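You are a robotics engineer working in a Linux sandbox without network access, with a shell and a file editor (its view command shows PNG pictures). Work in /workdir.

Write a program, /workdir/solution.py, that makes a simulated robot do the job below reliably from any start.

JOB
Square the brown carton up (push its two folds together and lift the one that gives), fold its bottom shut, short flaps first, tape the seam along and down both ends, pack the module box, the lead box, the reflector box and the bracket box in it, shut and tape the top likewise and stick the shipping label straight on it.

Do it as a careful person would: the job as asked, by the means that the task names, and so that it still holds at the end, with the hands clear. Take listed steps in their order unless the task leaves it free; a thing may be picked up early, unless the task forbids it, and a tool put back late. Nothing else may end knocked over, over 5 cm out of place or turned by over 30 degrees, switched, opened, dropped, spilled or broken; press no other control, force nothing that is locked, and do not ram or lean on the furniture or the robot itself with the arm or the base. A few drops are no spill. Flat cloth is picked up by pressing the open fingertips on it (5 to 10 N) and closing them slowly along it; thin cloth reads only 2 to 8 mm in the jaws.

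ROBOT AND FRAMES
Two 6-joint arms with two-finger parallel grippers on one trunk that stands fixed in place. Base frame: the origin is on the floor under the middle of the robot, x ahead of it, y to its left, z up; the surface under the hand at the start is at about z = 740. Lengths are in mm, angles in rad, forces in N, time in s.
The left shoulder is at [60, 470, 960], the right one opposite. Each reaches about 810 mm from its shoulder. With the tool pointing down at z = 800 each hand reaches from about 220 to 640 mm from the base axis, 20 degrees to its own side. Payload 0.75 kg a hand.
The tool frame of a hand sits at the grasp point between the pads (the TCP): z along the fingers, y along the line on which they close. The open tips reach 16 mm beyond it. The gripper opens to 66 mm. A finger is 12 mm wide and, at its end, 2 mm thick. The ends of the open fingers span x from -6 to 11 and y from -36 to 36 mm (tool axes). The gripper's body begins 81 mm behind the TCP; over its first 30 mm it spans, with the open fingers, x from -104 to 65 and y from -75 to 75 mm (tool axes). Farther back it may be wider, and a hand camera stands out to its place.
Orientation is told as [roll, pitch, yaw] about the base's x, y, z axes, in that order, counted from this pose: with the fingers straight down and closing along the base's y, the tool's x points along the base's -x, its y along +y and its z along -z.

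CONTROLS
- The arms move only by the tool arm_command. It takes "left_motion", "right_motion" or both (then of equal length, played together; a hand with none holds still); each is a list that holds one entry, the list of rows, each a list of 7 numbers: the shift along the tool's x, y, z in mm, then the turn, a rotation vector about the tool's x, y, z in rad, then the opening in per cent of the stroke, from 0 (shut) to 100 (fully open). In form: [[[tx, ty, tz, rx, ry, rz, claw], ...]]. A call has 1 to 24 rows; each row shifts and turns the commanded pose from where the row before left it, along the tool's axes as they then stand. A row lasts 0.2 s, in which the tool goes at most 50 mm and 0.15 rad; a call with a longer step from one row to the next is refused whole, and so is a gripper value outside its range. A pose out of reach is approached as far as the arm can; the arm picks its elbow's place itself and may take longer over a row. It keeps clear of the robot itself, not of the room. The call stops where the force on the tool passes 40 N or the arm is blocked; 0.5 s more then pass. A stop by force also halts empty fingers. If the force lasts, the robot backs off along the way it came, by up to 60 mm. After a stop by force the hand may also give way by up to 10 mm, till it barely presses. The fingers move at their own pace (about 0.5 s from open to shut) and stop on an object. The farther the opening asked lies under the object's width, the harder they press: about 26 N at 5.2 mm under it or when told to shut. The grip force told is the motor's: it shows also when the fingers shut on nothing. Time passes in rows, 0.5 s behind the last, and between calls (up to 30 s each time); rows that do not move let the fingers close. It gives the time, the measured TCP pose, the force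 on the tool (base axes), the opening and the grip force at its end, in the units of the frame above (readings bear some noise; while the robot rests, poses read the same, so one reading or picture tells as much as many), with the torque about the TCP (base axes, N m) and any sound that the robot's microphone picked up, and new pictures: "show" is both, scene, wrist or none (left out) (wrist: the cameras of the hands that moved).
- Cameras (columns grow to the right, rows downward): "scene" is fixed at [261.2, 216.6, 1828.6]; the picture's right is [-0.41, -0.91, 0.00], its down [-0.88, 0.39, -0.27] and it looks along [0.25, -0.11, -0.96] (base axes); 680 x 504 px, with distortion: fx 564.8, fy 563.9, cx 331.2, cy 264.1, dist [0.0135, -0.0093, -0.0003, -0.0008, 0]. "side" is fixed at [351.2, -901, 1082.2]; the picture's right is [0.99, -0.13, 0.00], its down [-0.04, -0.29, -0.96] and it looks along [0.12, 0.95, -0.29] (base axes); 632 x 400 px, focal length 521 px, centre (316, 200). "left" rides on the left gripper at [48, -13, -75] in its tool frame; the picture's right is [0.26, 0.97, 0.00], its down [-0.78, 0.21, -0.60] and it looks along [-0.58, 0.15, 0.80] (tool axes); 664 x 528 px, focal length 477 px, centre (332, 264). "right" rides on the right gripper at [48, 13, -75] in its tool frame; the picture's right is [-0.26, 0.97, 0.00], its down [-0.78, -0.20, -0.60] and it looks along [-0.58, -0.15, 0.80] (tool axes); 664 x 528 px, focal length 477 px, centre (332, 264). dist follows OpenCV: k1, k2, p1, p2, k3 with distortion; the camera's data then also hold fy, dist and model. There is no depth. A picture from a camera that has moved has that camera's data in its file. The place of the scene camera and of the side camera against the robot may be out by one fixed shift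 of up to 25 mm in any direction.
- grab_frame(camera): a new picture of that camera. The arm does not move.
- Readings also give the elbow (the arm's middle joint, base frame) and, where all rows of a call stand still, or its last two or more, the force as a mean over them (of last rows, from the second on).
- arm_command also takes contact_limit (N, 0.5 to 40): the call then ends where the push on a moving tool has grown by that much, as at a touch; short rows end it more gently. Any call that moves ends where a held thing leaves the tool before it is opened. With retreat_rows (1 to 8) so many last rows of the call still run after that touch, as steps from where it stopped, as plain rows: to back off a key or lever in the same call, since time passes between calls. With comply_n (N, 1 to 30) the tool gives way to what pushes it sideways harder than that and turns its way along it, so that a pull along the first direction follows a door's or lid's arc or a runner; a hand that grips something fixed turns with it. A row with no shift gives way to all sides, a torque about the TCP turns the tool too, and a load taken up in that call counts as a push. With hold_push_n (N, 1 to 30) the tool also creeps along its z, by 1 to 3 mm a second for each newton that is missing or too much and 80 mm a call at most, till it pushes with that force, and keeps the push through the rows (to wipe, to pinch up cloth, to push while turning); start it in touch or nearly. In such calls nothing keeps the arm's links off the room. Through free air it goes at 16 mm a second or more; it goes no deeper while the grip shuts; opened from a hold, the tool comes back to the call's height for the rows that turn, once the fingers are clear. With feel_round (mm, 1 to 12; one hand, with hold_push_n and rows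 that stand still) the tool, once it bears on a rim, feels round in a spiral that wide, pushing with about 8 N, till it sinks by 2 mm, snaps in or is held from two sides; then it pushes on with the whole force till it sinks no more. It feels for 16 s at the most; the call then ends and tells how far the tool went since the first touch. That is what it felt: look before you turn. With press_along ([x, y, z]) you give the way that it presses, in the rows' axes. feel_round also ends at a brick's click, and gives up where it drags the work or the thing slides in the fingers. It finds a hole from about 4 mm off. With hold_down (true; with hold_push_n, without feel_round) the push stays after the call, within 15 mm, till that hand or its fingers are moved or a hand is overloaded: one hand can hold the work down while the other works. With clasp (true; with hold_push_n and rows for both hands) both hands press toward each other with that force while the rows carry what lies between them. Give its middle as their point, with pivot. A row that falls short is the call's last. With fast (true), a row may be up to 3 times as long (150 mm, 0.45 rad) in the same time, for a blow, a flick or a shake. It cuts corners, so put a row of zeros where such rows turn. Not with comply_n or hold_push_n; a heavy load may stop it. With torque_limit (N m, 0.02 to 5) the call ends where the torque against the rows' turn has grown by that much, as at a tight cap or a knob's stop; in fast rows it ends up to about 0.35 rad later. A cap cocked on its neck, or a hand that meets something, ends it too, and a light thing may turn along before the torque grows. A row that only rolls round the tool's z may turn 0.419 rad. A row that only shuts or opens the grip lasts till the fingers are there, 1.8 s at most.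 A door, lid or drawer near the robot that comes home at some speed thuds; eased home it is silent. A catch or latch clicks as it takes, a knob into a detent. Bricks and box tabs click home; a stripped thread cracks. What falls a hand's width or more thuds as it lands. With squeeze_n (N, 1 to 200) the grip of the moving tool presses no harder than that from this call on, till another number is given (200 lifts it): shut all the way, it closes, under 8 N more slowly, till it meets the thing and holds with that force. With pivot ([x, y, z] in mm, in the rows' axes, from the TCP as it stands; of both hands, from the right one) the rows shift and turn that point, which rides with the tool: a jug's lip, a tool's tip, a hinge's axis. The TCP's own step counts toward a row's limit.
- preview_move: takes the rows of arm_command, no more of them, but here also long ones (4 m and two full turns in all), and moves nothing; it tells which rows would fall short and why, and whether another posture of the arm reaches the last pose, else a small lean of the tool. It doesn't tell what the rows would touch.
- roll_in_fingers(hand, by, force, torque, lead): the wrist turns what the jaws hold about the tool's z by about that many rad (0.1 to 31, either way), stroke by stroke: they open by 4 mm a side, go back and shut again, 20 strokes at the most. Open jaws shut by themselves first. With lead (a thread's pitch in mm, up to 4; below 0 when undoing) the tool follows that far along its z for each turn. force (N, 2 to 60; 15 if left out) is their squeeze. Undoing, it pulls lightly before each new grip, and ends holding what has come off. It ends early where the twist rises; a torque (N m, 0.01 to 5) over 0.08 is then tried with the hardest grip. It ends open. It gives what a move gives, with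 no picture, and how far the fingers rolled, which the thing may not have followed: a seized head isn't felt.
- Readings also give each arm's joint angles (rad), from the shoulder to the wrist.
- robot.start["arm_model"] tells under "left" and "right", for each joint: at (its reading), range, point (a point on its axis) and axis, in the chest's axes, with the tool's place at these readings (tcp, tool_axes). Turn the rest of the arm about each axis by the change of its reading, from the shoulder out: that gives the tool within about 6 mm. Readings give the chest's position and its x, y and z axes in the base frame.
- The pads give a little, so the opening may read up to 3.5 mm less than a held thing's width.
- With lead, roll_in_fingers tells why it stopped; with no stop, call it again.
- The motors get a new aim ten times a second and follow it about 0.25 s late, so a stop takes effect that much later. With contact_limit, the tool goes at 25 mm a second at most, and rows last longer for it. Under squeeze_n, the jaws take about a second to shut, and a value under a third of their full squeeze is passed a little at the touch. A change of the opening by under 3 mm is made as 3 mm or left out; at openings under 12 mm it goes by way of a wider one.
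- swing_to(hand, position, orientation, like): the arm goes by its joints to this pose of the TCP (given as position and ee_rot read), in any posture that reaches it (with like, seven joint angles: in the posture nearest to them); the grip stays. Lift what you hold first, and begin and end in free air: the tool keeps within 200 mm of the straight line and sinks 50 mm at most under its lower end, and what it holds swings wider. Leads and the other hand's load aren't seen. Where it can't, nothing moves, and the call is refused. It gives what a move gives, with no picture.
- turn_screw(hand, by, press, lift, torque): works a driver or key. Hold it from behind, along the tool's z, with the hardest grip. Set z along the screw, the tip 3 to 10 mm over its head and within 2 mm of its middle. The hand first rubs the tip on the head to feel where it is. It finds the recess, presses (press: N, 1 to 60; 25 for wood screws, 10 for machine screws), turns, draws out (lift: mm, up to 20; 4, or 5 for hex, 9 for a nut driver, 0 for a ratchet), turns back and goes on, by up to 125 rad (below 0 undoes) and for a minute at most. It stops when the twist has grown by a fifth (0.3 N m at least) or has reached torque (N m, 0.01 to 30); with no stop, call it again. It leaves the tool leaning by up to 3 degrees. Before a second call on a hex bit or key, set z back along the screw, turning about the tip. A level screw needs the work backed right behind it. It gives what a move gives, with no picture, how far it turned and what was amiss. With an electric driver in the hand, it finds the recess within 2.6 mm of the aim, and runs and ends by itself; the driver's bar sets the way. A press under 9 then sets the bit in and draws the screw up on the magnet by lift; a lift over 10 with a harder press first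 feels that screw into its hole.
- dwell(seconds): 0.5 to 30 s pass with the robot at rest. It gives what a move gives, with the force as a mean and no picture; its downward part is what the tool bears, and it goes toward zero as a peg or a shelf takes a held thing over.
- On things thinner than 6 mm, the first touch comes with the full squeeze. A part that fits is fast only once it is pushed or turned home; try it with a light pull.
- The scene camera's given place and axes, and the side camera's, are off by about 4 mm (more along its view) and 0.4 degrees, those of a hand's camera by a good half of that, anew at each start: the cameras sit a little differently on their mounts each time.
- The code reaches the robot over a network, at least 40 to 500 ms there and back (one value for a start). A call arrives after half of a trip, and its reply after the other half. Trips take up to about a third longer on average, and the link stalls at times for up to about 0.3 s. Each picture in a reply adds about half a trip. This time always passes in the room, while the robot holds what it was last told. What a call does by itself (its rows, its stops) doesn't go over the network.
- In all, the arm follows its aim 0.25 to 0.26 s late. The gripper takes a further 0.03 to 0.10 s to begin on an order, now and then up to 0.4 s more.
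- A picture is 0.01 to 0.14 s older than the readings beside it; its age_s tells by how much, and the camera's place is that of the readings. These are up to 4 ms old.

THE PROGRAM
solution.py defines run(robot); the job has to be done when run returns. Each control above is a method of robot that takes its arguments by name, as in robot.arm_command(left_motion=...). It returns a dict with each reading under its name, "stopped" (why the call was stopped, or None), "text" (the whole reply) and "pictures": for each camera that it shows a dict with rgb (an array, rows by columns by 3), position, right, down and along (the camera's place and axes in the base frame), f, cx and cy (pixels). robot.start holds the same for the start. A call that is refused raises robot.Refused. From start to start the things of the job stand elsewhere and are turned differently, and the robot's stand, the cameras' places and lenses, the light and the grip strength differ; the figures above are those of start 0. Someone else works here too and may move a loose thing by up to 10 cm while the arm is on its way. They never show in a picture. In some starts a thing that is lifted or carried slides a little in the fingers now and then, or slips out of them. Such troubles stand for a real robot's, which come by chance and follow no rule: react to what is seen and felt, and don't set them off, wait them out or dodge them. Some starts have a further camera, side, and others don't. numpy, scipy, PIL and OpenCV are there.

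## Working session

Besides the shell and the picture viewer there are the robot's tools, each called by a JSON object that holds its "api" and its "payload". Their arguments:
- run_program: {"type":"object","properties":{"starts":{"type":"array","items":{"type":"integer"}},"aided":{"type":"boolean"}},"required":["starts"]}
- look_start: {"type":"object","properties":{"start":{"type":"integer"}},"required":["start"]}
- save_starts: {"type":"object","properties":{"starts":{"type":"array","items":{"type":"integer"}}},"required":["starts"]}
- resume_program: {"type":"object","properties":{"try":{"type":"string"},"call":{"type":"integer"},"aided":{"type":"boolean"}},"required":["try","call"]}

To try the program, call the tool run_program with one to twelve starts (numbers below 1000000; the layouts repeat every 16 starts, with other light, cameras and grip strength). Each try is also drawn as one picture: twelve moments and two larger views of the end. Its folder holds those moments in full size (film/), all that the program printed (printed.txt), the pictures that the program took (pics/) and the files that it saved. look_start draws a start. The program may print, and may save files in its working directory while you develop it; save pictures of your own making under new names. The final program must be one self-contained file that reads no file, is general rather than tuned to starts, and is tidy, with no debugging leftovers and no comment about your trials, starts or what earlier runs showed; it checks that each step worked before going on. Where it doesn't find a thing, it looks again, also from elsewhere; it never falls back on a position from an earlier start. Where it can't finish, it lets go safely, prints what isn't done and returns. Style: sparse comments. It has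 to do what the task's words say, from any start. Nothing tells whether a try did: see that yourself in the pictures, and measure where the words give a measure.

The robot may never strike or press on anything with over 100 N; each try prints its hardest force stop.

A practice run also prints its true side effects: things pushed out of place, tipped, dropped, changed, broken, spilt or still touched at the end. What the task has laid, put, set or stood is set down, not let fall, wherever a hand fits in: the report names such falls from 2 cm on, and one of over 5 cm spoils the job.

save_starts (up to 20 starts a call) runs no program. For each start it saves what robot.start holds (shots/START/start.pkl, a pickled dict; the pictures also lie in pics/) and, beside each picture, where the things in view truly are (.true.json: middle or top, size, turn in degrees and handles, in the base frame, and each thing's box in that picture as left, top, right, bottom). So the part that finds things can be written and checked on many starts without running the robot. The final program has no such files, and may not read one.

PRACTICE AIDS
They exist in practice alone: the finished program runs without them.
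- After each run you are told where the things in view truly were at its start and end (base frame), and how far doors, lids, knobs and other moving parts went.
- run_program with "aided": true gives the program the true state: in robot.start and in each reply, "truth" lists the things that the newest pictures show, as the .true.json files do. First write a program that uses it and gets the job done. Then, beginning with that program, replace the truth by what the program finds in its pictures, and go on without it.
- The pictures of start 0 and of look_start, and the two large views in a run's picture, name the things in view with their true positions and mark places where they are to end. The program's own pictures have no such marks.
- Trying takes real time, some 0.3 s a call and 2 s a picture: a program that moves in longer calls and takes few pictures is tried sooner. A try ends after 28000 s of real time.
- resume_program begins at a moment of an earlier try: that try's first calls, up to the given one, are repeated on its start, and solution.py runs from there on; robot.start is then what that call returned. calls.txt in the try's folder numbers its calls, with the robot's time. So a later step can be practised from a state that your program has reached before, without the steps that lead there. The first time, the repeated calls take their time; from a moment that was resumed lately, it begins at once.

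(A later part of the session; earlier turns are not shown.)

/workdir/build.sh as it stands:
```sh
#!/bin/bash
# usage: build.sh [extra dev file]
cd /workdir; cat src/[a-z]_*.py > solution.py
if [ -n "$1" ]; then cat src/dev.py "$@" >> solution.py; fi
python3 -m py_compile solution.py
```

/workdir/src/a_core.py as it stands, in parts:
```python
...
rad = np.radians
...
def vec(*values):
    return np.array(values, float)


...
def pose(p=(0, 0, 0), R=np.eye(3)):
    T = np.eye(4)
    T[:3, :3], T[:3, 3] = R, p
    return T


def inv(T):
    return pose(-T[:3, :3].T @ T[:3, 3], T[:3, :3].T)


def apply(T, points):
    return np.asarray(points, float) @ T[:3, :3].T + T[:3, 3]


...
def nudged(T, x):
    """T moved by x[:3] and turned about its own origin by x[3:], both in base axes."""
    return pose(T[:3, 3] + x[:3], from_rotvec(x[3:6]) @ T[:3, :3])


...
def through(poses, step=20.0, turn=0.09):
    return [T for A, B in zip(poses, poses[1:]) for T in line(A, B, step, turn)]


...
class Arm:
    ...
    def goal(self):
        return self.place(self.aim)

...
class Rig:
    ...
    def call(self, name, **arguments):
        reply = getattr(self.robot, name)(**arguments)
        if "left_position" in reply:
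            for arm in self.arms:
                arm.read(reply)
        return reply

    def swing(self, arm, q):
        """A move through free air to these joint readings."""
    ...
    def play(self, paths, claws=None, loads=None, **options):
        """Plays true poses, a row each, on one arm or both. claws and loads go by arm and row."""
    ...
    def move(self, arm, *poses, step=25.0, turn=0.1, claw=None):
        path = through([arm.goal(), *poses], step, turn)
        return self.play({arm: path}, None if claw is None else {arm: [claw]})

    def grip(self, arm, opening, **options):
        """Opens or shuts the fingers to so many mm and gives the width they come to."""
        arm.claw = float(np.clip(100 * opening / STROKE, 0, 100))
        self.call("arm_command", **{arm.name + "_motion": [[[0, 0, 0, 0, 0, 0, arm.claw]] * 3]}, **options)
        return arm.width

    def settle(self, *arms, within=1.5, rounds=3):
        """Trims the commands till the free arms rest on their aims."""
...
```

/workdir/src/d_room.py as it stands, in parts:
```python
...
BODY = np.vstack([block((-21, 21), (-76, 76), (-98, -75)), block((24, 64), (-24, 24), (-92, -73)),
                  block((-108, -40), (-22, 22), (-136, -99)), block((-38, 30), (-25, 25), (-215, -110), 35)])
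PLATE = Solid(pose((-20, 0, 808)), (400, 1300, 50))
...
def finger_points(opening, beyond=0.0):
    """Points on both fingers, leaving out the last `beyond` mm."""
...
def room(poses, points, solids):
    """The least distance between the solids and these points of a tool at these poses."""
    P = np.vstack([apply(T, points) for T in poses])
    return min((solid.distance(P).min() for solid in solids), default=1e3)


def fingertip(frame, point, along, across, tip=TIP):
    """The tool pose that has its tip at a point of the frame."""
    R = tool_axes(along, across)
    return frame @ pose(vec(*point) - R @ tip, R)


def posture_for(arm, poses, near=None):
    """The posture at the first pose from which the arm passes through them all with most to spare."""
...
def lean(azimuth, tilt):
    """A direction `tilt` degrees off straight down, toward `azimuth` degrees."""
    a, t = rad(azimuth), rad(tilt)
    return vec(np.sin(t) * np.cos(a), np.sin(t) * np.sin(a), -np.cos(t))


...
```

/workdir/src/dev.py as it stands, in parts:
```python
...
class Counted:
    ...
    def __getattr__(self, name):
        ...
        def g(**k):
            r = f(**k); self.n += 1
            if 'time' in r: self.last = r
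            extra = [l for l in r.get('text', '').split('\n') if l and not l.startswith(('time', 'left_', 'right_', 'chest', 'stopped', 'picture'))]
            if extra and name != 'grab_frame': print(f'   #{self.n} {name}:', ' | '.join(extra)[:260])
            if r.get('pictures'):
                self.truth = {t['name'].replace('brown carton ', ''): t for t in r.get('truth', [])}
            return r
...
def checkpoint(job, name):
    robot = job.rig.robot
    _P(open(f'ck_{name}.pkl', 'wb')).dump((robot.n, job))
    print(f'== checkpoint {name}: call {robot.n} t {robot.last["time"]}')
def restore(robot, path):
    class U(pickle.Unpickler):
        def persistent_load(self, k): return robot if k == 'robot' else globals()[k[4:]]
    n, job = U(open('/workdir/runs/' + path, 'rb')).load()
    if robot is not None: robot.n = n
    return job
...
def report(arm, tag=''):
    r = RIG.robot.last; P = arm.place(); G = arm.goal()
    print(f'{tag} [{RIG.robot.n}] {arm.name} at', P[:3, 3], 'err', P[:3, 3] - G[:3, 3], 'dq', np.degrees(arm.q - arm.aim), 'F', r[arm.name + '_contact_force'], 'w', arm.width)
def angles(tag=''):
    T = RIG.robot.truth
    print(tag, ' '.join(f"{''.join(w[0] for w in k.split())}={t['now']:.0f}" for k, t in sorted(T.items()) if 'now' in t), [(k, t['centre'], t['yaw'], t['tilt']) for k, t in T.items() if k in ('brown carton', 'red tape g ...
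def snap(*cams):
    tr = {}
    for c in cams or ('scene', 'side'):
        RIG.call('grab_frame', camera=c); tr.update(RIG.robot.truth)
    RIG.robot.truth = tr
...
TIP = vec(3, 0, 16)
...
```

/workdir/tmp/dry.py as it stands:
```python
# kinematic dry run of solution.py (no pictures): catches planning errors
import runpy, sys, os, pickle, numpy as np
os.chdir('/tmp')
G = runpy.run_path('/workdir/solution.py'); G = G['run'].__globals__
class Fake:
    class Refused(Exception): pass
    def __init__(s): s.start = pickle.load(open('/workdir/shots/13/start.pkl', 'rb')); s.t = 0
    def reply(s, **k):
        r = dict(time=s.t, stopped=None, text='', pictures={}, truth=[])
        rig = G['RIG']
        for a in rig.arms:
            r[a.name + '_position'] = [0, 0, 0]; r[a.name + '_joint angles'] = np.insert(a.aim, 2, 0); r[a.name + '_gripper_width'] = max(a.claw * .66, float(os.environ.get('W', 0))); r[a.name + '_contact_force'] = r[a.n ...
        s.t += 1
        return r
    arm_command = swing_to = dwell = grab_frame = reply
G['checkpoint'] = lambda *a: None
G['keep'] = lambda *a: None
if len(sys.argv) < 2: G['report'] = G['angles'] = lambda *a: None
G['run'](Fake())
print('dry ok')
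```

{"api": "resume_program", "payload": {"try": "008_start13", "call": 53, "aided": true}}

```text
start 13: the program ran to its end; ended at 93 s after 23 calls; force stops 0; side effects: wp carton right is still touched; wp carton back bottom is still touched; wp carton right bottom is still touched; wp carton front bottom is still touched; picture: runs/021_start13/film.png
truly, at the start (base frame, mm): brown carton middle [425.0, 55.0, 742.0], turned -90.0 degrees; module box middle [305.0, 272.0, 758.0], turned -105.0 degrees; brown carton inside top [380.0, 55.0, 818.0], turned -90.0 degrees; lead box middle [445.0, 244.0, 755.0], turned 174.0 degrees; reflector box middle [401.0, 463.0, 751.0], turned 10.0 degrees; bracket box middle [419.0, -461.0, 756.0], turned 79.0 degrees; shipping label middle [555.0, 270.0, 815.0], turned -90.0 degrees; brown carton back bottom flap middle [336.0, -95.0, 751.0], turned to 0.0 degrees (shut 90.0, open 0.0); brown carton front bottom flap middle [336.0, 55.0, 742.0], turned to 0.0 degrees (shut 90.0, open 0.0); brown carton right bottom flap middle [340.0, -130.0, 744.0], turned to -0.0 degrees (shut 90.0, open 0.0); brown carton left bottom flap middle [340.0, 90.0, 748.0], turned to 0.0 degrees (shut 90.0, open 0.0); label feeder middle [581.0, 270.0, 777.0], turned -90.0 degrees; brown carton back wall middle [425.0, -95.0, 751.0], turned to 178.0 degrees (shut 90.0, open 0.0); brown carton right wall middle [425.0, -130.0, 744.0], turned to 2.0 degrees (shut 90.0, open 0.0); brown carton left wall middle [425.0, 90.0, 748.0], turned to 2.0 degrees (shut 90.0, open 0.0); brown carton back top flap middle [514.0, -95.0, 751.0], turned to 0.0 degrees (shut 90.0, open 0.0)
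truly, at the end (base frame, mm): brown carton middle [432.0, 55.0, 750.0], turned -92.0 degrees; module box middle [305.0, 272.0, 758.0], turned -105.0 degrees; brown carton inside top [383.0, 57.0, 824.0], turned -92.0 degrees; lead box middle [445.0, 244.0, 755.0], turned 174.0 degrees; reflector box middle [401.0, 463.0, 751.0], turned 10.0 degrees; bracket box middle [419.0, -461.0, 756.0], turned 79.0 degrees; shipping label middle [555.0, 270.0, 815.0], turned -90.0 degrees; brown carton front bottom flap middle [344.0, 58.0, 744.0], turned to -0.9 degrees (shut 90.0, open 0.0); brown carton left bottom flap middle [347.0, 96.0, 769.0], turned to 0.0 degrees (shut 90.0, open 0.0); brown carton right wall middle [425.0, -128.0, 771.0], turned to 15.7 degrees (shut 90.0, open 0.0); brown carton right bottom flap middle [340.0, -125.0, 765.0], turned to -0.7 degrees (shut 90.0, open 0.0); brown carton back wall middle [425.0, -89.0, 795.0], turned to 164.3 degrees (shut 90.0, open 0.0); brown carton back bottom flap middle [336.0, -86.0, 788.0], turned to 1.8 degrees (shut 90.0, open 0.0); brown carton left wall middle [432.0, 93.0, 774.0], turned to 15.7 degrees (shut 90.0, open 0.0); brown carton right top flap middle [509.0, -131.0, 776.0], turned to -0.0 degrees (shut 90.0, open 0.0); brown carton back top flap middle [513.0, -92.0, 800.0], turned to 0.0 degrees (shut 90.0, open 0.0)
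truly, parts that move: brown carton back bottom flap turns from 90 (shut) to 0 (open) degrees: 0 at the start, 0 to 1.8 on the way, 1.8 at the end; brown carton front bottom flap turns from 90 (shut) to 0 (open) degrees: 0 at the start, -0.9 to 0 on the way, -0.9 at the end; brown carton right bottom flap turns from 90 (shut) to 0 (open) degrees: -0 at the start, -0.7 to -0 on the way, -0.7 at the end; brown carton left bottom flap turns from 90 (shut) to 0 (open) degrees: 0 at the start, 0 to 0 on the way, 0 at the end; brown carton back wall turns from 90 (shut) to 0 (open) degrees: 178 at the start, 164.3 to 178 on the way, 164.3 at the end; brown carton right wall turns from 90 (shut) to 0 (open) degrees: 2 at the start, 2 to 15.7 on the way, 15.7 at the end; brown carton left wall turns from 90 (shut) to 0 (open) degrees: 2 at the start, 2 to 15.7 on the way, 15.7 at the end; brown carton back top flap turns from 90 (shut) to 0 (open) degrees: 0 at the start, 0 to 0 on the way, 0 at the end
a turn about the tool's z of: [1.92, -0.873] | right joints allow a turn about the tool's z of: [3.665, -2.269]
   #59 arm_command: left joints allow a turn about the tool's z of: [2.269, -0.873] | right joints allow a turn about the tool's z of: [3.665, -2.269]
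 [59] left at [300.2  35.3 782.8] err [-0.5 -1.4  0.4] dq [ 0.2  0.1 -0.1 -0.4 -0.3  0.4] F [-0.7, 1.7, 2.3] w 65.9
 [59] right at [ 382.2 -195.4  780.3] err [-0.3 -0.5 -1.8] dq [ 0.   0.2 -0.2 -0.5 -0.1  0.7] F [-2.8, -1.3, -3.1] w 65.9
   #61 arm_command: left joints allow a turn about the tool's z of: [3.142, -1.396]
 [61] left at [315.   35.6 782.3] err [-0.7 -1.1 -0.1] dq [ 0.   0.1  0.  -0.9  0.1  0.6] F [-3.8, 5.3, 4.0] w 65.9
 bbf=0 btf=0 bw=178 fbf=0 lbf=0 lw=2 rbf=-0 rw=2 [('brown carton', [432.0, 55.0, 742.0], -92.0, 0), ('red tape gun', [454.0, -310.0, 769.0], 0.0, 0)]
   #64 arm_command: left joints allow a turn about the tool's z of: [3.142, -1.396]
   #65 arm_command: left joints allow a turn about the tool's z of: [2.967, -1.396]
 [65] left at [314.7  35.2 777.9] err [-1.  -1.5 -0.4] dq [ 0.   0.1 -0.1 -0.5  0.3  0.7] F [-3.9, 4.3, 18.6] w 64.5
 bbf=0 btf=0 bw=178 fbf=-0 lbf=0 lw=2 rbf=-0 rw=2 [('brown carton', [432.0, 55.0, 742.0], -92.0, 0), ('red tape gun', [454.0, -310.0, 769.0], 0.0, 0)]
   #68 arm_command: right joints allow a turn about the tool's z of: [3.665, -2.269]
 [68] right at [ 389.5 -175.1  777.9] err [ 7.  -0.2  3.8] dq [-0.3 -0.3 -0.7 -0.6 -0.2  0.5] F [-5.5, -6.8, 3.0] w 65.9
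 bbf=0 btf=0 bw=174 fbf=-1 lbf=0 lw=6 rbf=-0 rtf=-0 rw=6 [('brown carton', [432.0, 55.0, 743.0], -92.0, 0)]
   #71 arm_command: right joints allow a turn about the tool's z of: [3.84, -2.094]
 [71] left at [315.4  36.  777. ] err [-0.3 -0.7 -1.4] dq [-0.1  0.2 -0.1 -0.6  0.3  1. ] F [-0.4, 2.7, 16.9] w 64.5
 [71] right at [ 384.4 -178.5  797.1] err [ 2.  -0.1  1.9] dq [-0.  -0.3 -0.2 -0.4 -0.2  0.2] F [5.6, 2.5, -5.7] w 65.9
 bbf=0 btf=0 bw=169 fbf=-1 lbf=0 lw=11 rbf=-0 rtf=-0 rw=11 [('brown carton', [432.0, 55.0, 743.0], -92.0, 0)]
   #74 arm_command: right joints allow a turn about the tool's z of: [3.84, -2.094]
 [74] left at [314.7  35.1 778. ] err [-1.  -1.6 -0.4] dq [ 0.   0.1 -0.1 -0.6  0.3  0.4] F [-6.3, 10.3, 25.3] w 64.5
 [74] right at [ 381.8 -180.1  816.9] err [-0.6 -2.6 -2.8] dq [-0.2  0.1  0.1 -0.6 -0.4 -0.2] F [5.3, 1.8, -10.8] w 65.9
 bbf=2 btf=0 bw=164 fbf=-1 lbf=0 lw=16 rbf=-1 rtf=-0 rw=16 [('brown carton', [432.0, 55.0, 750.0], -92.0, 3)]
== checkpoint half: call 76 t 93.1
```

```bash
cd /workdir
sed -i "s/'stopped', 'picture'))\]/'stopped', 'picture')) and 'joints allow' not in l]/" src/dev.py
cat > tmp/e11.py <<'E'
def run(robot):
    global RIG
    robot = Counted(robot); job = restore(robot, '021_start13/ck_half.pkl'); RIG = rig = job.rig
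    L, R = rig.left, rig.right; F = nudged(job.frame, vec(7, 0, 0, 0, 0, rad(-2)))
    rig.loads['left'] = (); rig.move(L, L.goal() @ pose((0, 0, -70)), step=10); snap('side'); angles('left out')
    def rt(psi, r, a): return fingertip(F, (-40, -110 - r * np.cos(rad(psi)), r * np.sin(rad(psi))), lean(90, a), (0, 1, 0), vec(3, -34, 16))
    rig.move(R, rt(8, 146, 50), step=5); snap('side'); angles('right lowered')
    def lt(y, z): return fingertip(F, (-45, y, z), lean(-90, 42), (1, 0, 0), vec(9, 0, 16))
    rig.grip(L, 0); rig.swing(L, posture_for(L, through([lt(122, 91), lt(122, 90), lt(122, 0)]), L.aim)[1]); rig.move(L, lt(122, 8)); rig.settle(L); rig.move(L, lt(122, 1), lt(111, 1), step=4); report(L)
    def arc(p): return rt(p - 2, np.interp(p, [10, 60], [138, 130]), np.interp(p, [10, 40, 90], [52, 62, 55]))
    for a, b in [(10, 40), (40, 70), (70, 92)]:
        rig.play({R: [arc(p) for p in np.arange(a + 2, b + .1, 2)]}); report(L); report(R); snap('side'); angles(str(b))
    checkpoint(job, 'sq')
    rig.play({R: [arc(p) for p in np.arange(88, 50, -4)]}); snap('side', 'scene'); angles('back')
    rig.call('dwell', seconds=10); snap('side'); angles()
E
./build.sh tmp/e11.py && python3 tmp/dry.py
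```

```text
dry ok
```

{"api": "resume_program", "payload": {"try": "021_start13", "call": 76, "aided": true}}

```text
start 13: the program ran to its end; ended at 131 s after 22 calls; force stops 0; side effects: wp carton left is still touched; wp carton right bottom is still touched; picture: runs/022_start13/film.png
truly, at the start (base frame, mm): brown carton middle [425.0, 55.0, 742.0], turned -90.0 degrees; module box middle [305.0, 272.0, 758.0], turned -105.0 degrees; brown carton inside top [380.0, 55.0, 818.0], turned -90.0 degrees; lead box middle [445.0, 244.0, 755.0], turned 174.0 degrees; reflector box middle [401.0, 463.0, 751.0], turned 10.0 degrees; bracket box middle [419.0, -461.0, 756.0], turned 79.0 degrees; shipping label middle [555.0, 270.0, 815.0], turned -90.0 degrees; brown carton back bottom flap middle [336.0, -95.0, 751.0], turned to 0.0 degrees (shut 90.0, open 0.0); brown carton front bottom flap middle [336.0, 55.0, 742.0], turned to 0.0 degrees (shut 90.0, open 0.0); brown carton right bottom flap middle [340.0, -130.0, 744.0], turned to -0.0 degrees (shut 90.0, open 0.0); brown carton left bottom flap middle [340.0, 90.0, 748.0], turned to 0.0 degrees (shut 90.0, open 0.0); label feeder middle [581.0, 270.0, 777.0], turned -90.0 degrees; brown carton back wall middle [425.0, -95.0, 751.0], turned to 178.0 degrees (shut 90.0, open 0.0); brown carton right wall middle [425.0, -130.0, 744.0], turned to 2.0 degrees (shut 90.0, open 0.0); brown carton left wall middle [425.0, 90.0, 748.0], turned to 2.0 degrees (shut 90.0, open 0.0); brown carton back top flap middle [514.0, -95.0, 751.0], turned to 0.0 degrees (shut 90.0, open 0.0)
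truly, at the end (base frame, mm): brown carton middle [438.0, 54.0, 777.0], turned -91.0 degrees; module box middle [305.0, 272.0, 758.0], turned -105.0 degrees; brown carton inside top [393.0, 79.0, 850.0], turned -91.0 degrees; lead box middle [445.0, 244.0, 755.0], turned 174.0 degrees; reflector box middle [401.0, 463.0, 751.0], turned 10.0 degrees; bracket box middle [419.0, -461.0, 756.0], turned 79.0 degrees; shipping label middle [555.0, 270.0, 815.0], turned -90.0 degrees; brown carton right bottom flap middle [350.0, -119.0, 839.0], turned to -0.3 degrees (shut 90.0, open 0.0); brown carton right wall middle [435.0, -120.0, 840.0], turned to 2.5 degrees (shut 90.0, open 0.0); brown carton back bottom flap middle [347.0, -83.0, 835.0], turned to 0.7 degrees (shut 90.0, open 0.0); brown carton back wall middle [435.0, -85.0, 835.0], turned to 177.5 degrees (shut 90.0, open 0.0); brown carton left bottom flap middle [353.0, 91.0, 772.0], turned to 0.1 degrees (shut 90.0, open 0.0); brown carton left wall middle [438.0, 89.0, 772.0], turned to 2.5 degrees (shut 90.0, open 0.0); brown carton front bottom flap middle [349.0, 55.0, 777.0], turned to -0.0 degrees (shut 90.0, open 0.0); brown carton right top flap middle [520.0, -122.0, 840.0], turned to -0.0 degrees (shut 90.0, open 0.0); brown carton back top flap middle [524.0, -86.0, 835.0], turned to 0.0 degrees (shut 90.0, open 0.0)
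truly, parts that move: brown carton back bottom flap turns from 90 (shut) to 0 (open) degrees: 0 at the start, 0 to 1.8 on the way, 0.7 at the end; brown carton front bottom flap turns from 90 (shut) to 0 (open) degrees: 0 at the start, -0.9 to 0 on the way, -0 at the end; brown carton right bottom flap turns from 90 (shut) to 0 (open) degrees: -0 at the start, -0.7 to -0 on the way, -0.3 at the end; brown carton left bottom flap turns from 90 (shut) to 0 (open) degrees: 0 at the start, 0 to 0.1 on the way, 0.1 at the end; brown carton back wall turns from 90 (shut) to 0 (open) degrees: 178 at the start, 164.3 to 178 on the way, 177.5 at the end; brown carton right wall turns from 90 (shut) to 0 (open) degrees: 2 at the start, 2 to 15.7 on the way, 2.5 at the end; brown carton left wall turns from 90 (shut) to 0 (open) degrees: 2 at the start, 2 to 15.7 on the way, 2.5 at the end; brown carton back top flap turns from 90 (shut) to 0 (open) degrees: 0 at the start, 0 to 0 on the way, 0 at the end
left out bbf=1 btf=0 bw=174 fbf=-1 lbf=0 lw=6 rbf=-1 rtf=-0 [('brown carton', [432.0, 58.0, 752.0], -92.0, 5), ('red tape gun', [454.0, -310.0, 769.0], 0.0, 0)]
right lowered bbf=1 btf=0 bw=174 fbf=-1 lbf=0 ltf=0 lw=6 rbf=-1 [('brown carton', [432.0, 57.0, 744.0], -92.0, 1), ('red tape gun', [454.0, -310.0, 769.0], 0.0, 0)]
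 [87] left at [391.3 174.9 758.4] err [ 1.9  1.  -0.5] dq [-0.4  0.3 -0.3  0.   0.4 -0.3] F [-4.9, 5.2, 5.7] w 0.0
 [88] left at [391.4 173.1 758.6] err [ 2.  -0.8 -0.3] dq [-0.1  0.3 -0.4  0.2  0.3 -0.1] F [-3.7, 4.7, 4.6] w 0.0
 [88] right at [ 390.6 -152.3  865.2] err [3.6 2.1 5.6] dq [ 0.1 -0.5 -0.6 -0.2 -0.3  0.6] F [-0.4, -0.3, -4.4] w 65.9
40 bbf=1 btf=0 bw=174 fbf=-0 lbf=0 lw=6 rbf=-1 rtf=-0 rw=6 [('brown carton', [436.0, 53.0, 768.0], -91.0, 14)]
 [90] left at [391.7 172.9 758.1] err [ 2.3 -1.  -0.8] dq [-0.1  0.5 -0.6  0.2  0.3 -0.1] F [-3.6, 3.4, 4.3] w 0.0
 [90] right at [392.7 -95.  903.6] err [3.9 0.3 5.8] dq [-0.2 -0.4 -0.4  0.2 -0.1 -0.4] F [-1.3, -2.0, -4.1] w 65.9
70 bbf=1 btf=0 bw=176 fbf=-0 lbf=0 lw=4 rbf=-1 rtf=-0 rw=4 [('brown carton', [438.0, 59.0, 788.0], -90.0, 25)]
 [92] left at [393.6 176.5 757.6] err [ 4.2  2.6 -1.3] dq [-0.6  0.5 -0.6 -0.4  0.3  0. ] F [-4.7, 13.0, 12.5] w 0.0
 [92] right at [422.8 -68.  925.5] err [ 32.3 -23.1  18.5] dq [-4.  -1.9 -0.7 -1.7 -0.2 -0.2] F [-5.2, -34.7, 15.5] w 65.9
92 bbf=0 btf=0 bw=178 fbf=-0 lbf=0 lw=2 rbf=-0 rtf=-0 rw=2 [('brown carton', [447.0, 72.0, 799.0], -86.0, 32)]
== checkpoint sq: call 93 t 117.6
back bbf=1 btf=0 bw=178 fbf=-0 lbf=0 lw=2 rbf=-0 rtf=-0 rw=2 [('brown carton', [438.0, 55.0, 778.0], -91.0, 19)]
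 bbf=1 btf=0 bw=178 fbf=-0 lbf=0 lw=2 rbf=-0 rtf=-0 rw=2 [('brown carton', [438.0, 54.0, 777.0], -91.0, 19)]
```

```bash
cd /workdir; cat > tmp/e11.py <<'E'
def run(robot):
    global RIG
    robot = Counted(robot); job = restore(robot, '021_start13/ck_half.pkl'); RIG = rig = job.rig
    L, R = rig.left, rig.right; F = nudged(job.frame, vec(7, 0, 0, 0, 0, rad(-2)))
    rig.loads['left'] = (); rig.move(L, L.goal() @ pose((0, 0, -70)), step=10)
    def rt(psi, r, a, dy=0): return fingertip(F, (-40, -110 + dy - r * np.cos(rad(psi)), r * np.sin(rad(psi))), lean(90, a), (0, 1, 0), vec(3, -34, 16))
    rig.move(R, rt(9, 138, 50), step=5); snap('side'); angles('right lowered')
    def lt(y, z, a=25): return fingertip(F, (-40, y, z), lean(-90, a), (0, 1, 0), vec(3, 2, 16))
    rig.grip(L, 0); rig.swing(L, posture_for(L, through([lt(126, 91), lt(126, 90), lt(126, 0), lt(50, 0, 45)]), L.aim)[1]); rig.move(L, lt(126, 8)); rig.settle(L); rig.move(L, lt(126, 1), lt(112, 1), step=4); report(L)
    for y in (104, 96, 88):
        rig.move(L, lt(y, 1), step=2); report(L); report(R); snap('side'); angles(str(y))
    def arc(p): return rt(p - 1, np.interp(p, [10, 60], [138, 134]), np.interp(p, [10, 40, 90], [50, 62, 55]), np.interp(p, [10, 40, 90], [0, -20, -60]))
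    def larc(p): return lt(np.interp(p, [10, 25, 40, 90], [88, 88, 86, 50]), 1, np.interp(p, [30, 80], [25, 45]))
    for a, b in [(10, 26), (26, 50), (50, 70), (70, 90)]:
        ps = np.arange(a + 2, b + .1, 2)
        rig.play({R: [arc(p) for p in ps], L: [larc(p) for p in ps]}); report(L); report(R); snap('side'); angles(str(b))
    checkpoint(job, 'sq')
    for a, b in [(90, 70), (70, 50), (50, 30)]:
        rig.play({R: [rt(p - 1, 134, 58, -60) for p in np.arange(a - 4, b - .1, -4)]}); snap('side', 'scene'); angles('back')
E
./build.sh tmp/e11.py && python3 tmp/dry.py
```

```text
dry ok
```

{"api": "resume_program", "payload": {"try": "021_start13", "call": 76, "aided": true}}

```text
start 13: the program ran to its end; ended at 128 s after 33 calls; force stops 1, the hardest at 41 N; side effects: wp carton right bottom is still touched; wp lead is still touched; picture: runs/023_start13/film.png
truly, at the start (base frame, mm): brown carton middle [425.0, 55.0, 742.0], turned -90.0 degrees; module box middle [305.0, 272.0, 758.0], turned -105.0 degrees; brown carton inside top [380.0, 55.0, 818.0], turned -90.0 degrees; lead box middle [445.0, 244.0, 755.0], turned 174.0 degrees; reflector box middle [401.0, 463.0, 751.0], turned 10.0 degrees; bracket box middle [419.0, -461.0, 756.0], turned 79.0 degrees; shipping label middle [555.0, 270.0, 815.0], turned -90.0 degrees; brown carton back bottom flap middle [336.0, -95.0, 751.0], turned to 0.0 degrees (shut 90.0, open 0.0); brown carton front bottom flap middle [336.0, 55.0, 742.0], turned to 0.0 degrees (shut 90.0, open 0.0); brown carton right bottom flap middle [340.0, -130.0, 744.0], turned to -0.0 degrees (shut 90.0, open 0.0); brown carton left bottom flap middle [340.0, 90.0, 748.0], turned to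 0.0 degrees (shut 90.0, open 0.0); label feeder middle [581.0, 270.0, 777.0], turned -90.0 degrees; brown carton back wall middle [425.0, -95.0, 751.0], turned to 178.0 degrees (shut 90.0, open 0.0); brown carton right wall middle [425.0, -130.0, 744.0], turned to 2.0 degrees (shut 90.0, open 0.0); brown carton left wall middle [425.0, 90.0, 748.0], turned to 2.0 degrees (shut 90.0, open 0.0); brown carton back top flap middle [514.0, -95.0, 751.0], turned to 0.0 degrees (shut 90.0, open 0.0)
truly, at the end (base frame, mm): brown carton middle [439.0, -12.0, 766.0], turned -88.0 degrees; module box middle [305.0, 272.0, 758.0], turned -105.0 degrees; brown carton inside top [395.0, 2.0, 841.0], turned -88.0 degrees; lead box middle [447.0, 242.0, 755.0], turned 175.0 degrees; reflector box middle [401.0, 463.0, 751.0], turned 10.0 degrees; bracket box middle [419.0, -461.0, 756.0], turned 79.0 degrees; shipping label middle [555.0, 270.0, 815.0], turned -90.0 degrees; brown carton right bottom flap middle [362.0, -195.0, 810.0], turned to -0.6 degrees (shut 90.0, open 0.0); brown carton back bottom flap middle [356.0, -160.0, 810.0], turned to 1.1 degrees (shut 90.0, open 0.0); brown carton right wall middle [446.0, -192.0, 809.0], turned to 2.9 degrees (shut 90.0, open 0.0); brown carton back wall middle [445.0, -156.0, 809.0], turned to 177.1 degrees (shut 90.0, open 0.0); brown carton left wall middle [438.0, 24.0, 766.0], turned to 2.9 degrees (shut 90.0, open 0.0); brown carton left bottom flap middle [353.0, 21.0, 767.0], turned to 0.1 degrees (shut 90.0, open 0.0); red tape gun middle [454.0, -310.0, 769.0], turned 0.0 degrees; brown carton left top flap middle [523.0, 27.0, 765.0], turned to 0.0 degrees (shut 90.0, open 0.0); brown carton right top flap middle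 [531.0, -189.0, 808.0], turned to -0.0 degrees (shut 90.0, open 0.0)
truly, parts that move: brown carton back bottom flap turns from 90 (shut) to 0 (open) degrees: 0 at the start, 0 to 1.8 on the way, 1.1 at the end; brown carton front bottom flap turns from 90 (shut) to 0 (open) degrees: 0 at the start, -0.9 to 0 on the way, -0.1 at the end; brown carton right bottom flap turns from 90 (shut) to 0 (open) degrees: -0 at the start, -0.7 to -0 on the way, -0.6 at the end; brown carton left bottom flap turns from 90 (shut) to 0 (open) degrees: 0 at the start, 0 to 0.1 on the way, 0.1 at the end; brown carton back wall turns from 90 (shut) to 0 (open) degrees: 178 at the start, 164.3 to 178 on the way, 177.1 at the end; brown carton right wall turns from 90 (shut) to 0 (open) degrees: 2 at the start, 2 to 15.7 on the way, 2.9 at the end; brown carton left wall turns from 90 (shut) to 0 (open) degrees: 2 at the start, 2 to 15.7 on the way, 2.9 at the end; brown carton back top flap turns from 90 (shut) to 0 (open) degrees: 0 at the start, 0 to 0 on the way, 0 at the end
[91] left at [398.5 151.8 756.5] err [1.7 0.3 0.2] dq [-0.1  0.1 -0.1 -0.  -0.1 -0.5] F [-6.3, 5.6, 3.3] w 0.0
 [91] right at [ 393.1 -175.7  802.3] err [6.9 2.2 4.4] dq [-0.1 -0.1 -1.1 -0.5 -0.1  0.2] F [-2.1, -2.3, 1.8] w 65.9
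88 bbf=1 bw=174 fbf=-0 lbf=0 ltf=0 lw=6 rbf=-1 rtf=-0 rw=6 [('brown carton', [437.0, 33.0, 752.0], -89.0, 5)]
 [93] left at [398.5 150.7 756.3] err [ 1.8 -0.8 -0.1] dq [-0.   0.2 -0.3 -0.  -0.1 -0.6] F [-6.6, 5.8, 4.8] w 0.0
 [93] right at [ 387.9 -180.6  837.6] err [ 1.8 -0.3  2.6] dq [-0.1 -0.4 -0.2 -0.3 -0.1  0.1] F [4.1, 3.5, -6.7] w 65.9
26 bbf=1 bw=174 fbf=-0 lbf=0 ltf=0 lw=6 rbf=-1 rtf=-0 rw=6 [('brown carton', [436.0, 32.0, 760.0], -90.0, 10)]
 [95] left at [395.9 145.3 753.5] err [-0.6  0.9 -2. ] dq [ 0.   0.2  0.1 -0.2 -0.2 -0. ] F [1.7, -0.4, 2.3] w 0.0
 [95] right at [ 391.7 -163.6  885. ] err [5.1 1.3 5.8] dq [-0.1 -0.4 -0.8 -0.2 -0.1  0.1] F [-0.7, -2.0, -5.3] w 65.9
50 bbf=1 bw=174 fbf=-0 lbf=0 ltf=0 lw=6 rbf=-1 rtf=-0 rw=6 [('brown carton', [437.0, 30.0, 776.0], -89.0, 18)]
 [97] left at [402.4 134.9 763.1] err [6.3 2.9 8.7] dq [-0.6 -1.3  0.4  0.2 -0.3  0.8] F [-4.7, 8.2, 21.4] w 0.0
 [97] right at [ 391.2 -138.3  906.6] err [3.7 0.4 4.2] dq [-0.1 -0.3 -0.4 -0.1 -0.3 -0.4] F [-0.3, -1.8, -5.5] w 65.9
70 bbf=1 bw=175 fbf=-0 lbf=0 ltf=0 lw=5 rbf=-1 rtf=-0 rw=5 [('brown carton', [442.0, 20.0, 792.0], -88.0, 23)]
   #99 arm_command: stops so far: 1, the hardest at 41 N
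stopped: stopped in row 6 (left hand): the force on the tool passed its limit at 41 N (the readings are from after the stop); the commanded pose is now the measured one
 [99] left at [406.2 132.  770.4] err [0. 0. 0.] dq [0. 0. 0. 0. 0. 0.] F [-4.0, 1.3, 8.6] w 0.0
 [99] right at [ 399.1 -130.   917.6] err [0. 0. 0.] dq [0. 0. 0. 0. 0. 0.] F [2.8, -0.7, 1.6] w 65.9
90 bbf=1 bw=176 fbf=-0 lbf=0 ltf=0 lw=4 rbf=-1 rtf=-0 rw=4 [('brown carton', [448.0, 17.0, 801.0], -87.0, 26)]
== checkpoint sq: call 100 t 121.8
   #101 arm_command: stops so far: 1, the hardest at 41 N
back bbf=1 bw=177 fbf=-0 lbf=0 ltf=0 lw=3 rbf=-1 rtf=-0 rw=3 [('brown carton', [442.0, 5.0, 789.0], -88.0, 25)]
   #104 arm_command: stops so far: 1, the hardest at 41 N
back bbf=1 bw=177 fbf=-0 lbf=0 ltf=0 lw=3 rbf=-1 rtf=-0 rw=3 [('brown carton', [440.0, -6.0, 779.0], -88.0, 19)]
   #107 arm_command: stops so far: 1, the hardest at 41 N
back bbf=1 bw=177 lbf=0 ltf=0 lw=3 rbf=-1 rtf=-0 rw=3 [('brown carton', [439.0, -12.0, 766.0], -88.0, 12), ('red tape gun', [454.0, -310.0, 769.0], 0.0, 0)]
```

```bash
cd /workdir; sed -i "s/and 'joints allow' not in l/and 'joints allow' not in l and 'stops so far' not in l/" src/dev.py
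cat > tmp/e11.py <<'E'
def run(robot):
    global RIG
    robot = Counted(robot); job = restore(robot, '021_start13/ck_half.pkl'); RIG = rig = job.rig
    L, R = rig.left, rig.right; F = nudged(job.frame, vec(7, 0, 0, 0, 0, rad(-2)))
    rig.loads['left'] = (); rig.move(L, L.goal() @ pose((0, 0, -80)), step=10)
    def rt(psi, r, a, dy=0): return fingertip(F, (-40, -110 + dy - r * np.cos(rad(psi)), r * np.sin(rad(psi))), lean(90, a), (0, 1, 0), vec(3, -34, 16))
    rig.move(R, rt(9, 138, 50), step=5); snap('side'); angles('right lowered')
    def lt(x, z): return fingertip(F, (x, -15, z), lean(-22, 50), (0, 0, -1), vec(3, 2, 16))
    print(room([lt(-135, 12)], np.vstack([BODY, finger_points(0)]), [PLATE]), apply(inv(F) @ lt(-119, 3), BODY)[:, 0].max())
    rig.grip(L, 0); rig.move(L, lt(-135, 60), lt(-133, 13)); rig.settle(L); snap('left'); rig.move(L, lt(-117, 13), lt(-117, 3), step=4)
    rig.loads['left'] = [(vec(0, 0, 14), TIP)]; rig.play({L: [L.goal()] * 2}); report(L); snap('left', 'side'); angles()
    def arc(p): return rt(p - 1, np.interp(p, [10, 60], [138, 134]), np.interp(p, [10, 40, 90, 130], [50, 62, 55, 25]))
    for a, b in [(10, 26), (26, 50), (50, 70), (70, 90)]:
        ps = np.arange(a + 2, b + .1, 2)
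        rig.play({R: [arc(p) for p in ps]}); report(L); report(R); snap('side'); angles(str(b))
    checkpoint(job, 'sq')
    for a, b in [(90, 70), (70, 50), (50, 30), (30, 114), (114, 90), (90, 60)]:
        rig.play({R: [arc(p) for p in np.linspace(a, b, 2 + abs(a - b) // 4)[1:]]}); snap('side'); angles(f'to {b}')
E
./build.sh tmp/e11.py && python3 tmp/dry.py
```

```text
-2.224606621187604 -128.15685045408446
dry ok
```

```bash
cd /workdir; ls; ls src tmp runs; wc -l src/*.py
```

```text
__pycache__
build.sh
pics
runs
shots
solution.py
src
start0
tmp
runs:
002_start1
003_start1
004_start1
005_start1
005_start13
005_start17
006_start4
006_start8
007_start1
007_start6
008_start13
009_start13
010_start13
011_start13
012_start13
013_start13
014_start13
015_start13
016_start13
017_start13
018_start13
019_start13
020_start13
021_start13
022_start13
023_start13

src:
a_core.py
b_vision.py
c_calib.py
d_room.py
dev.py
kin.py

tmp:
005_start1.pkl
005_start13.pkl
005_start17.pkl
c0.png
c1.png
c10.png
c11.png
c12.png
c13.png
c14.png
c15.png
c16.png
c17.png
c18.png
c19.png
c2.png
c20.png
c21.png
c22.png
c23.png
c24.png
c25.png
c26.png
c27.png
c28.png
c29.png
c3.png
c30.png
c31.png
c32.png
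c33.png
c34.png
c35.png
c36.png
c37.png
c38.png
c39.png
c4.png
c40.png
c41.png
c42.png
c43.png
c44.png
c5.png
c6.png
c7.png
c8.png
c9.png
calib1.py
calib2.py
dry.py
e1.py
e10.py
e11.py
e2.py
e3.py
e4.py
e5.py
e6.py
e7.py
e8.py
e9.py
fr.py
fr2.py
lib.py
m.png
m.py
mont.png
mont.py
t.py
t1.py
t2.py
t3.py
truecam.py
  347 src/a_core.py
   90 src/b_vision.py
  158 src/c_calib.py
  106 src/d_room.py
   75 src/dev.py
   45 src/kin.py
  821 total
```

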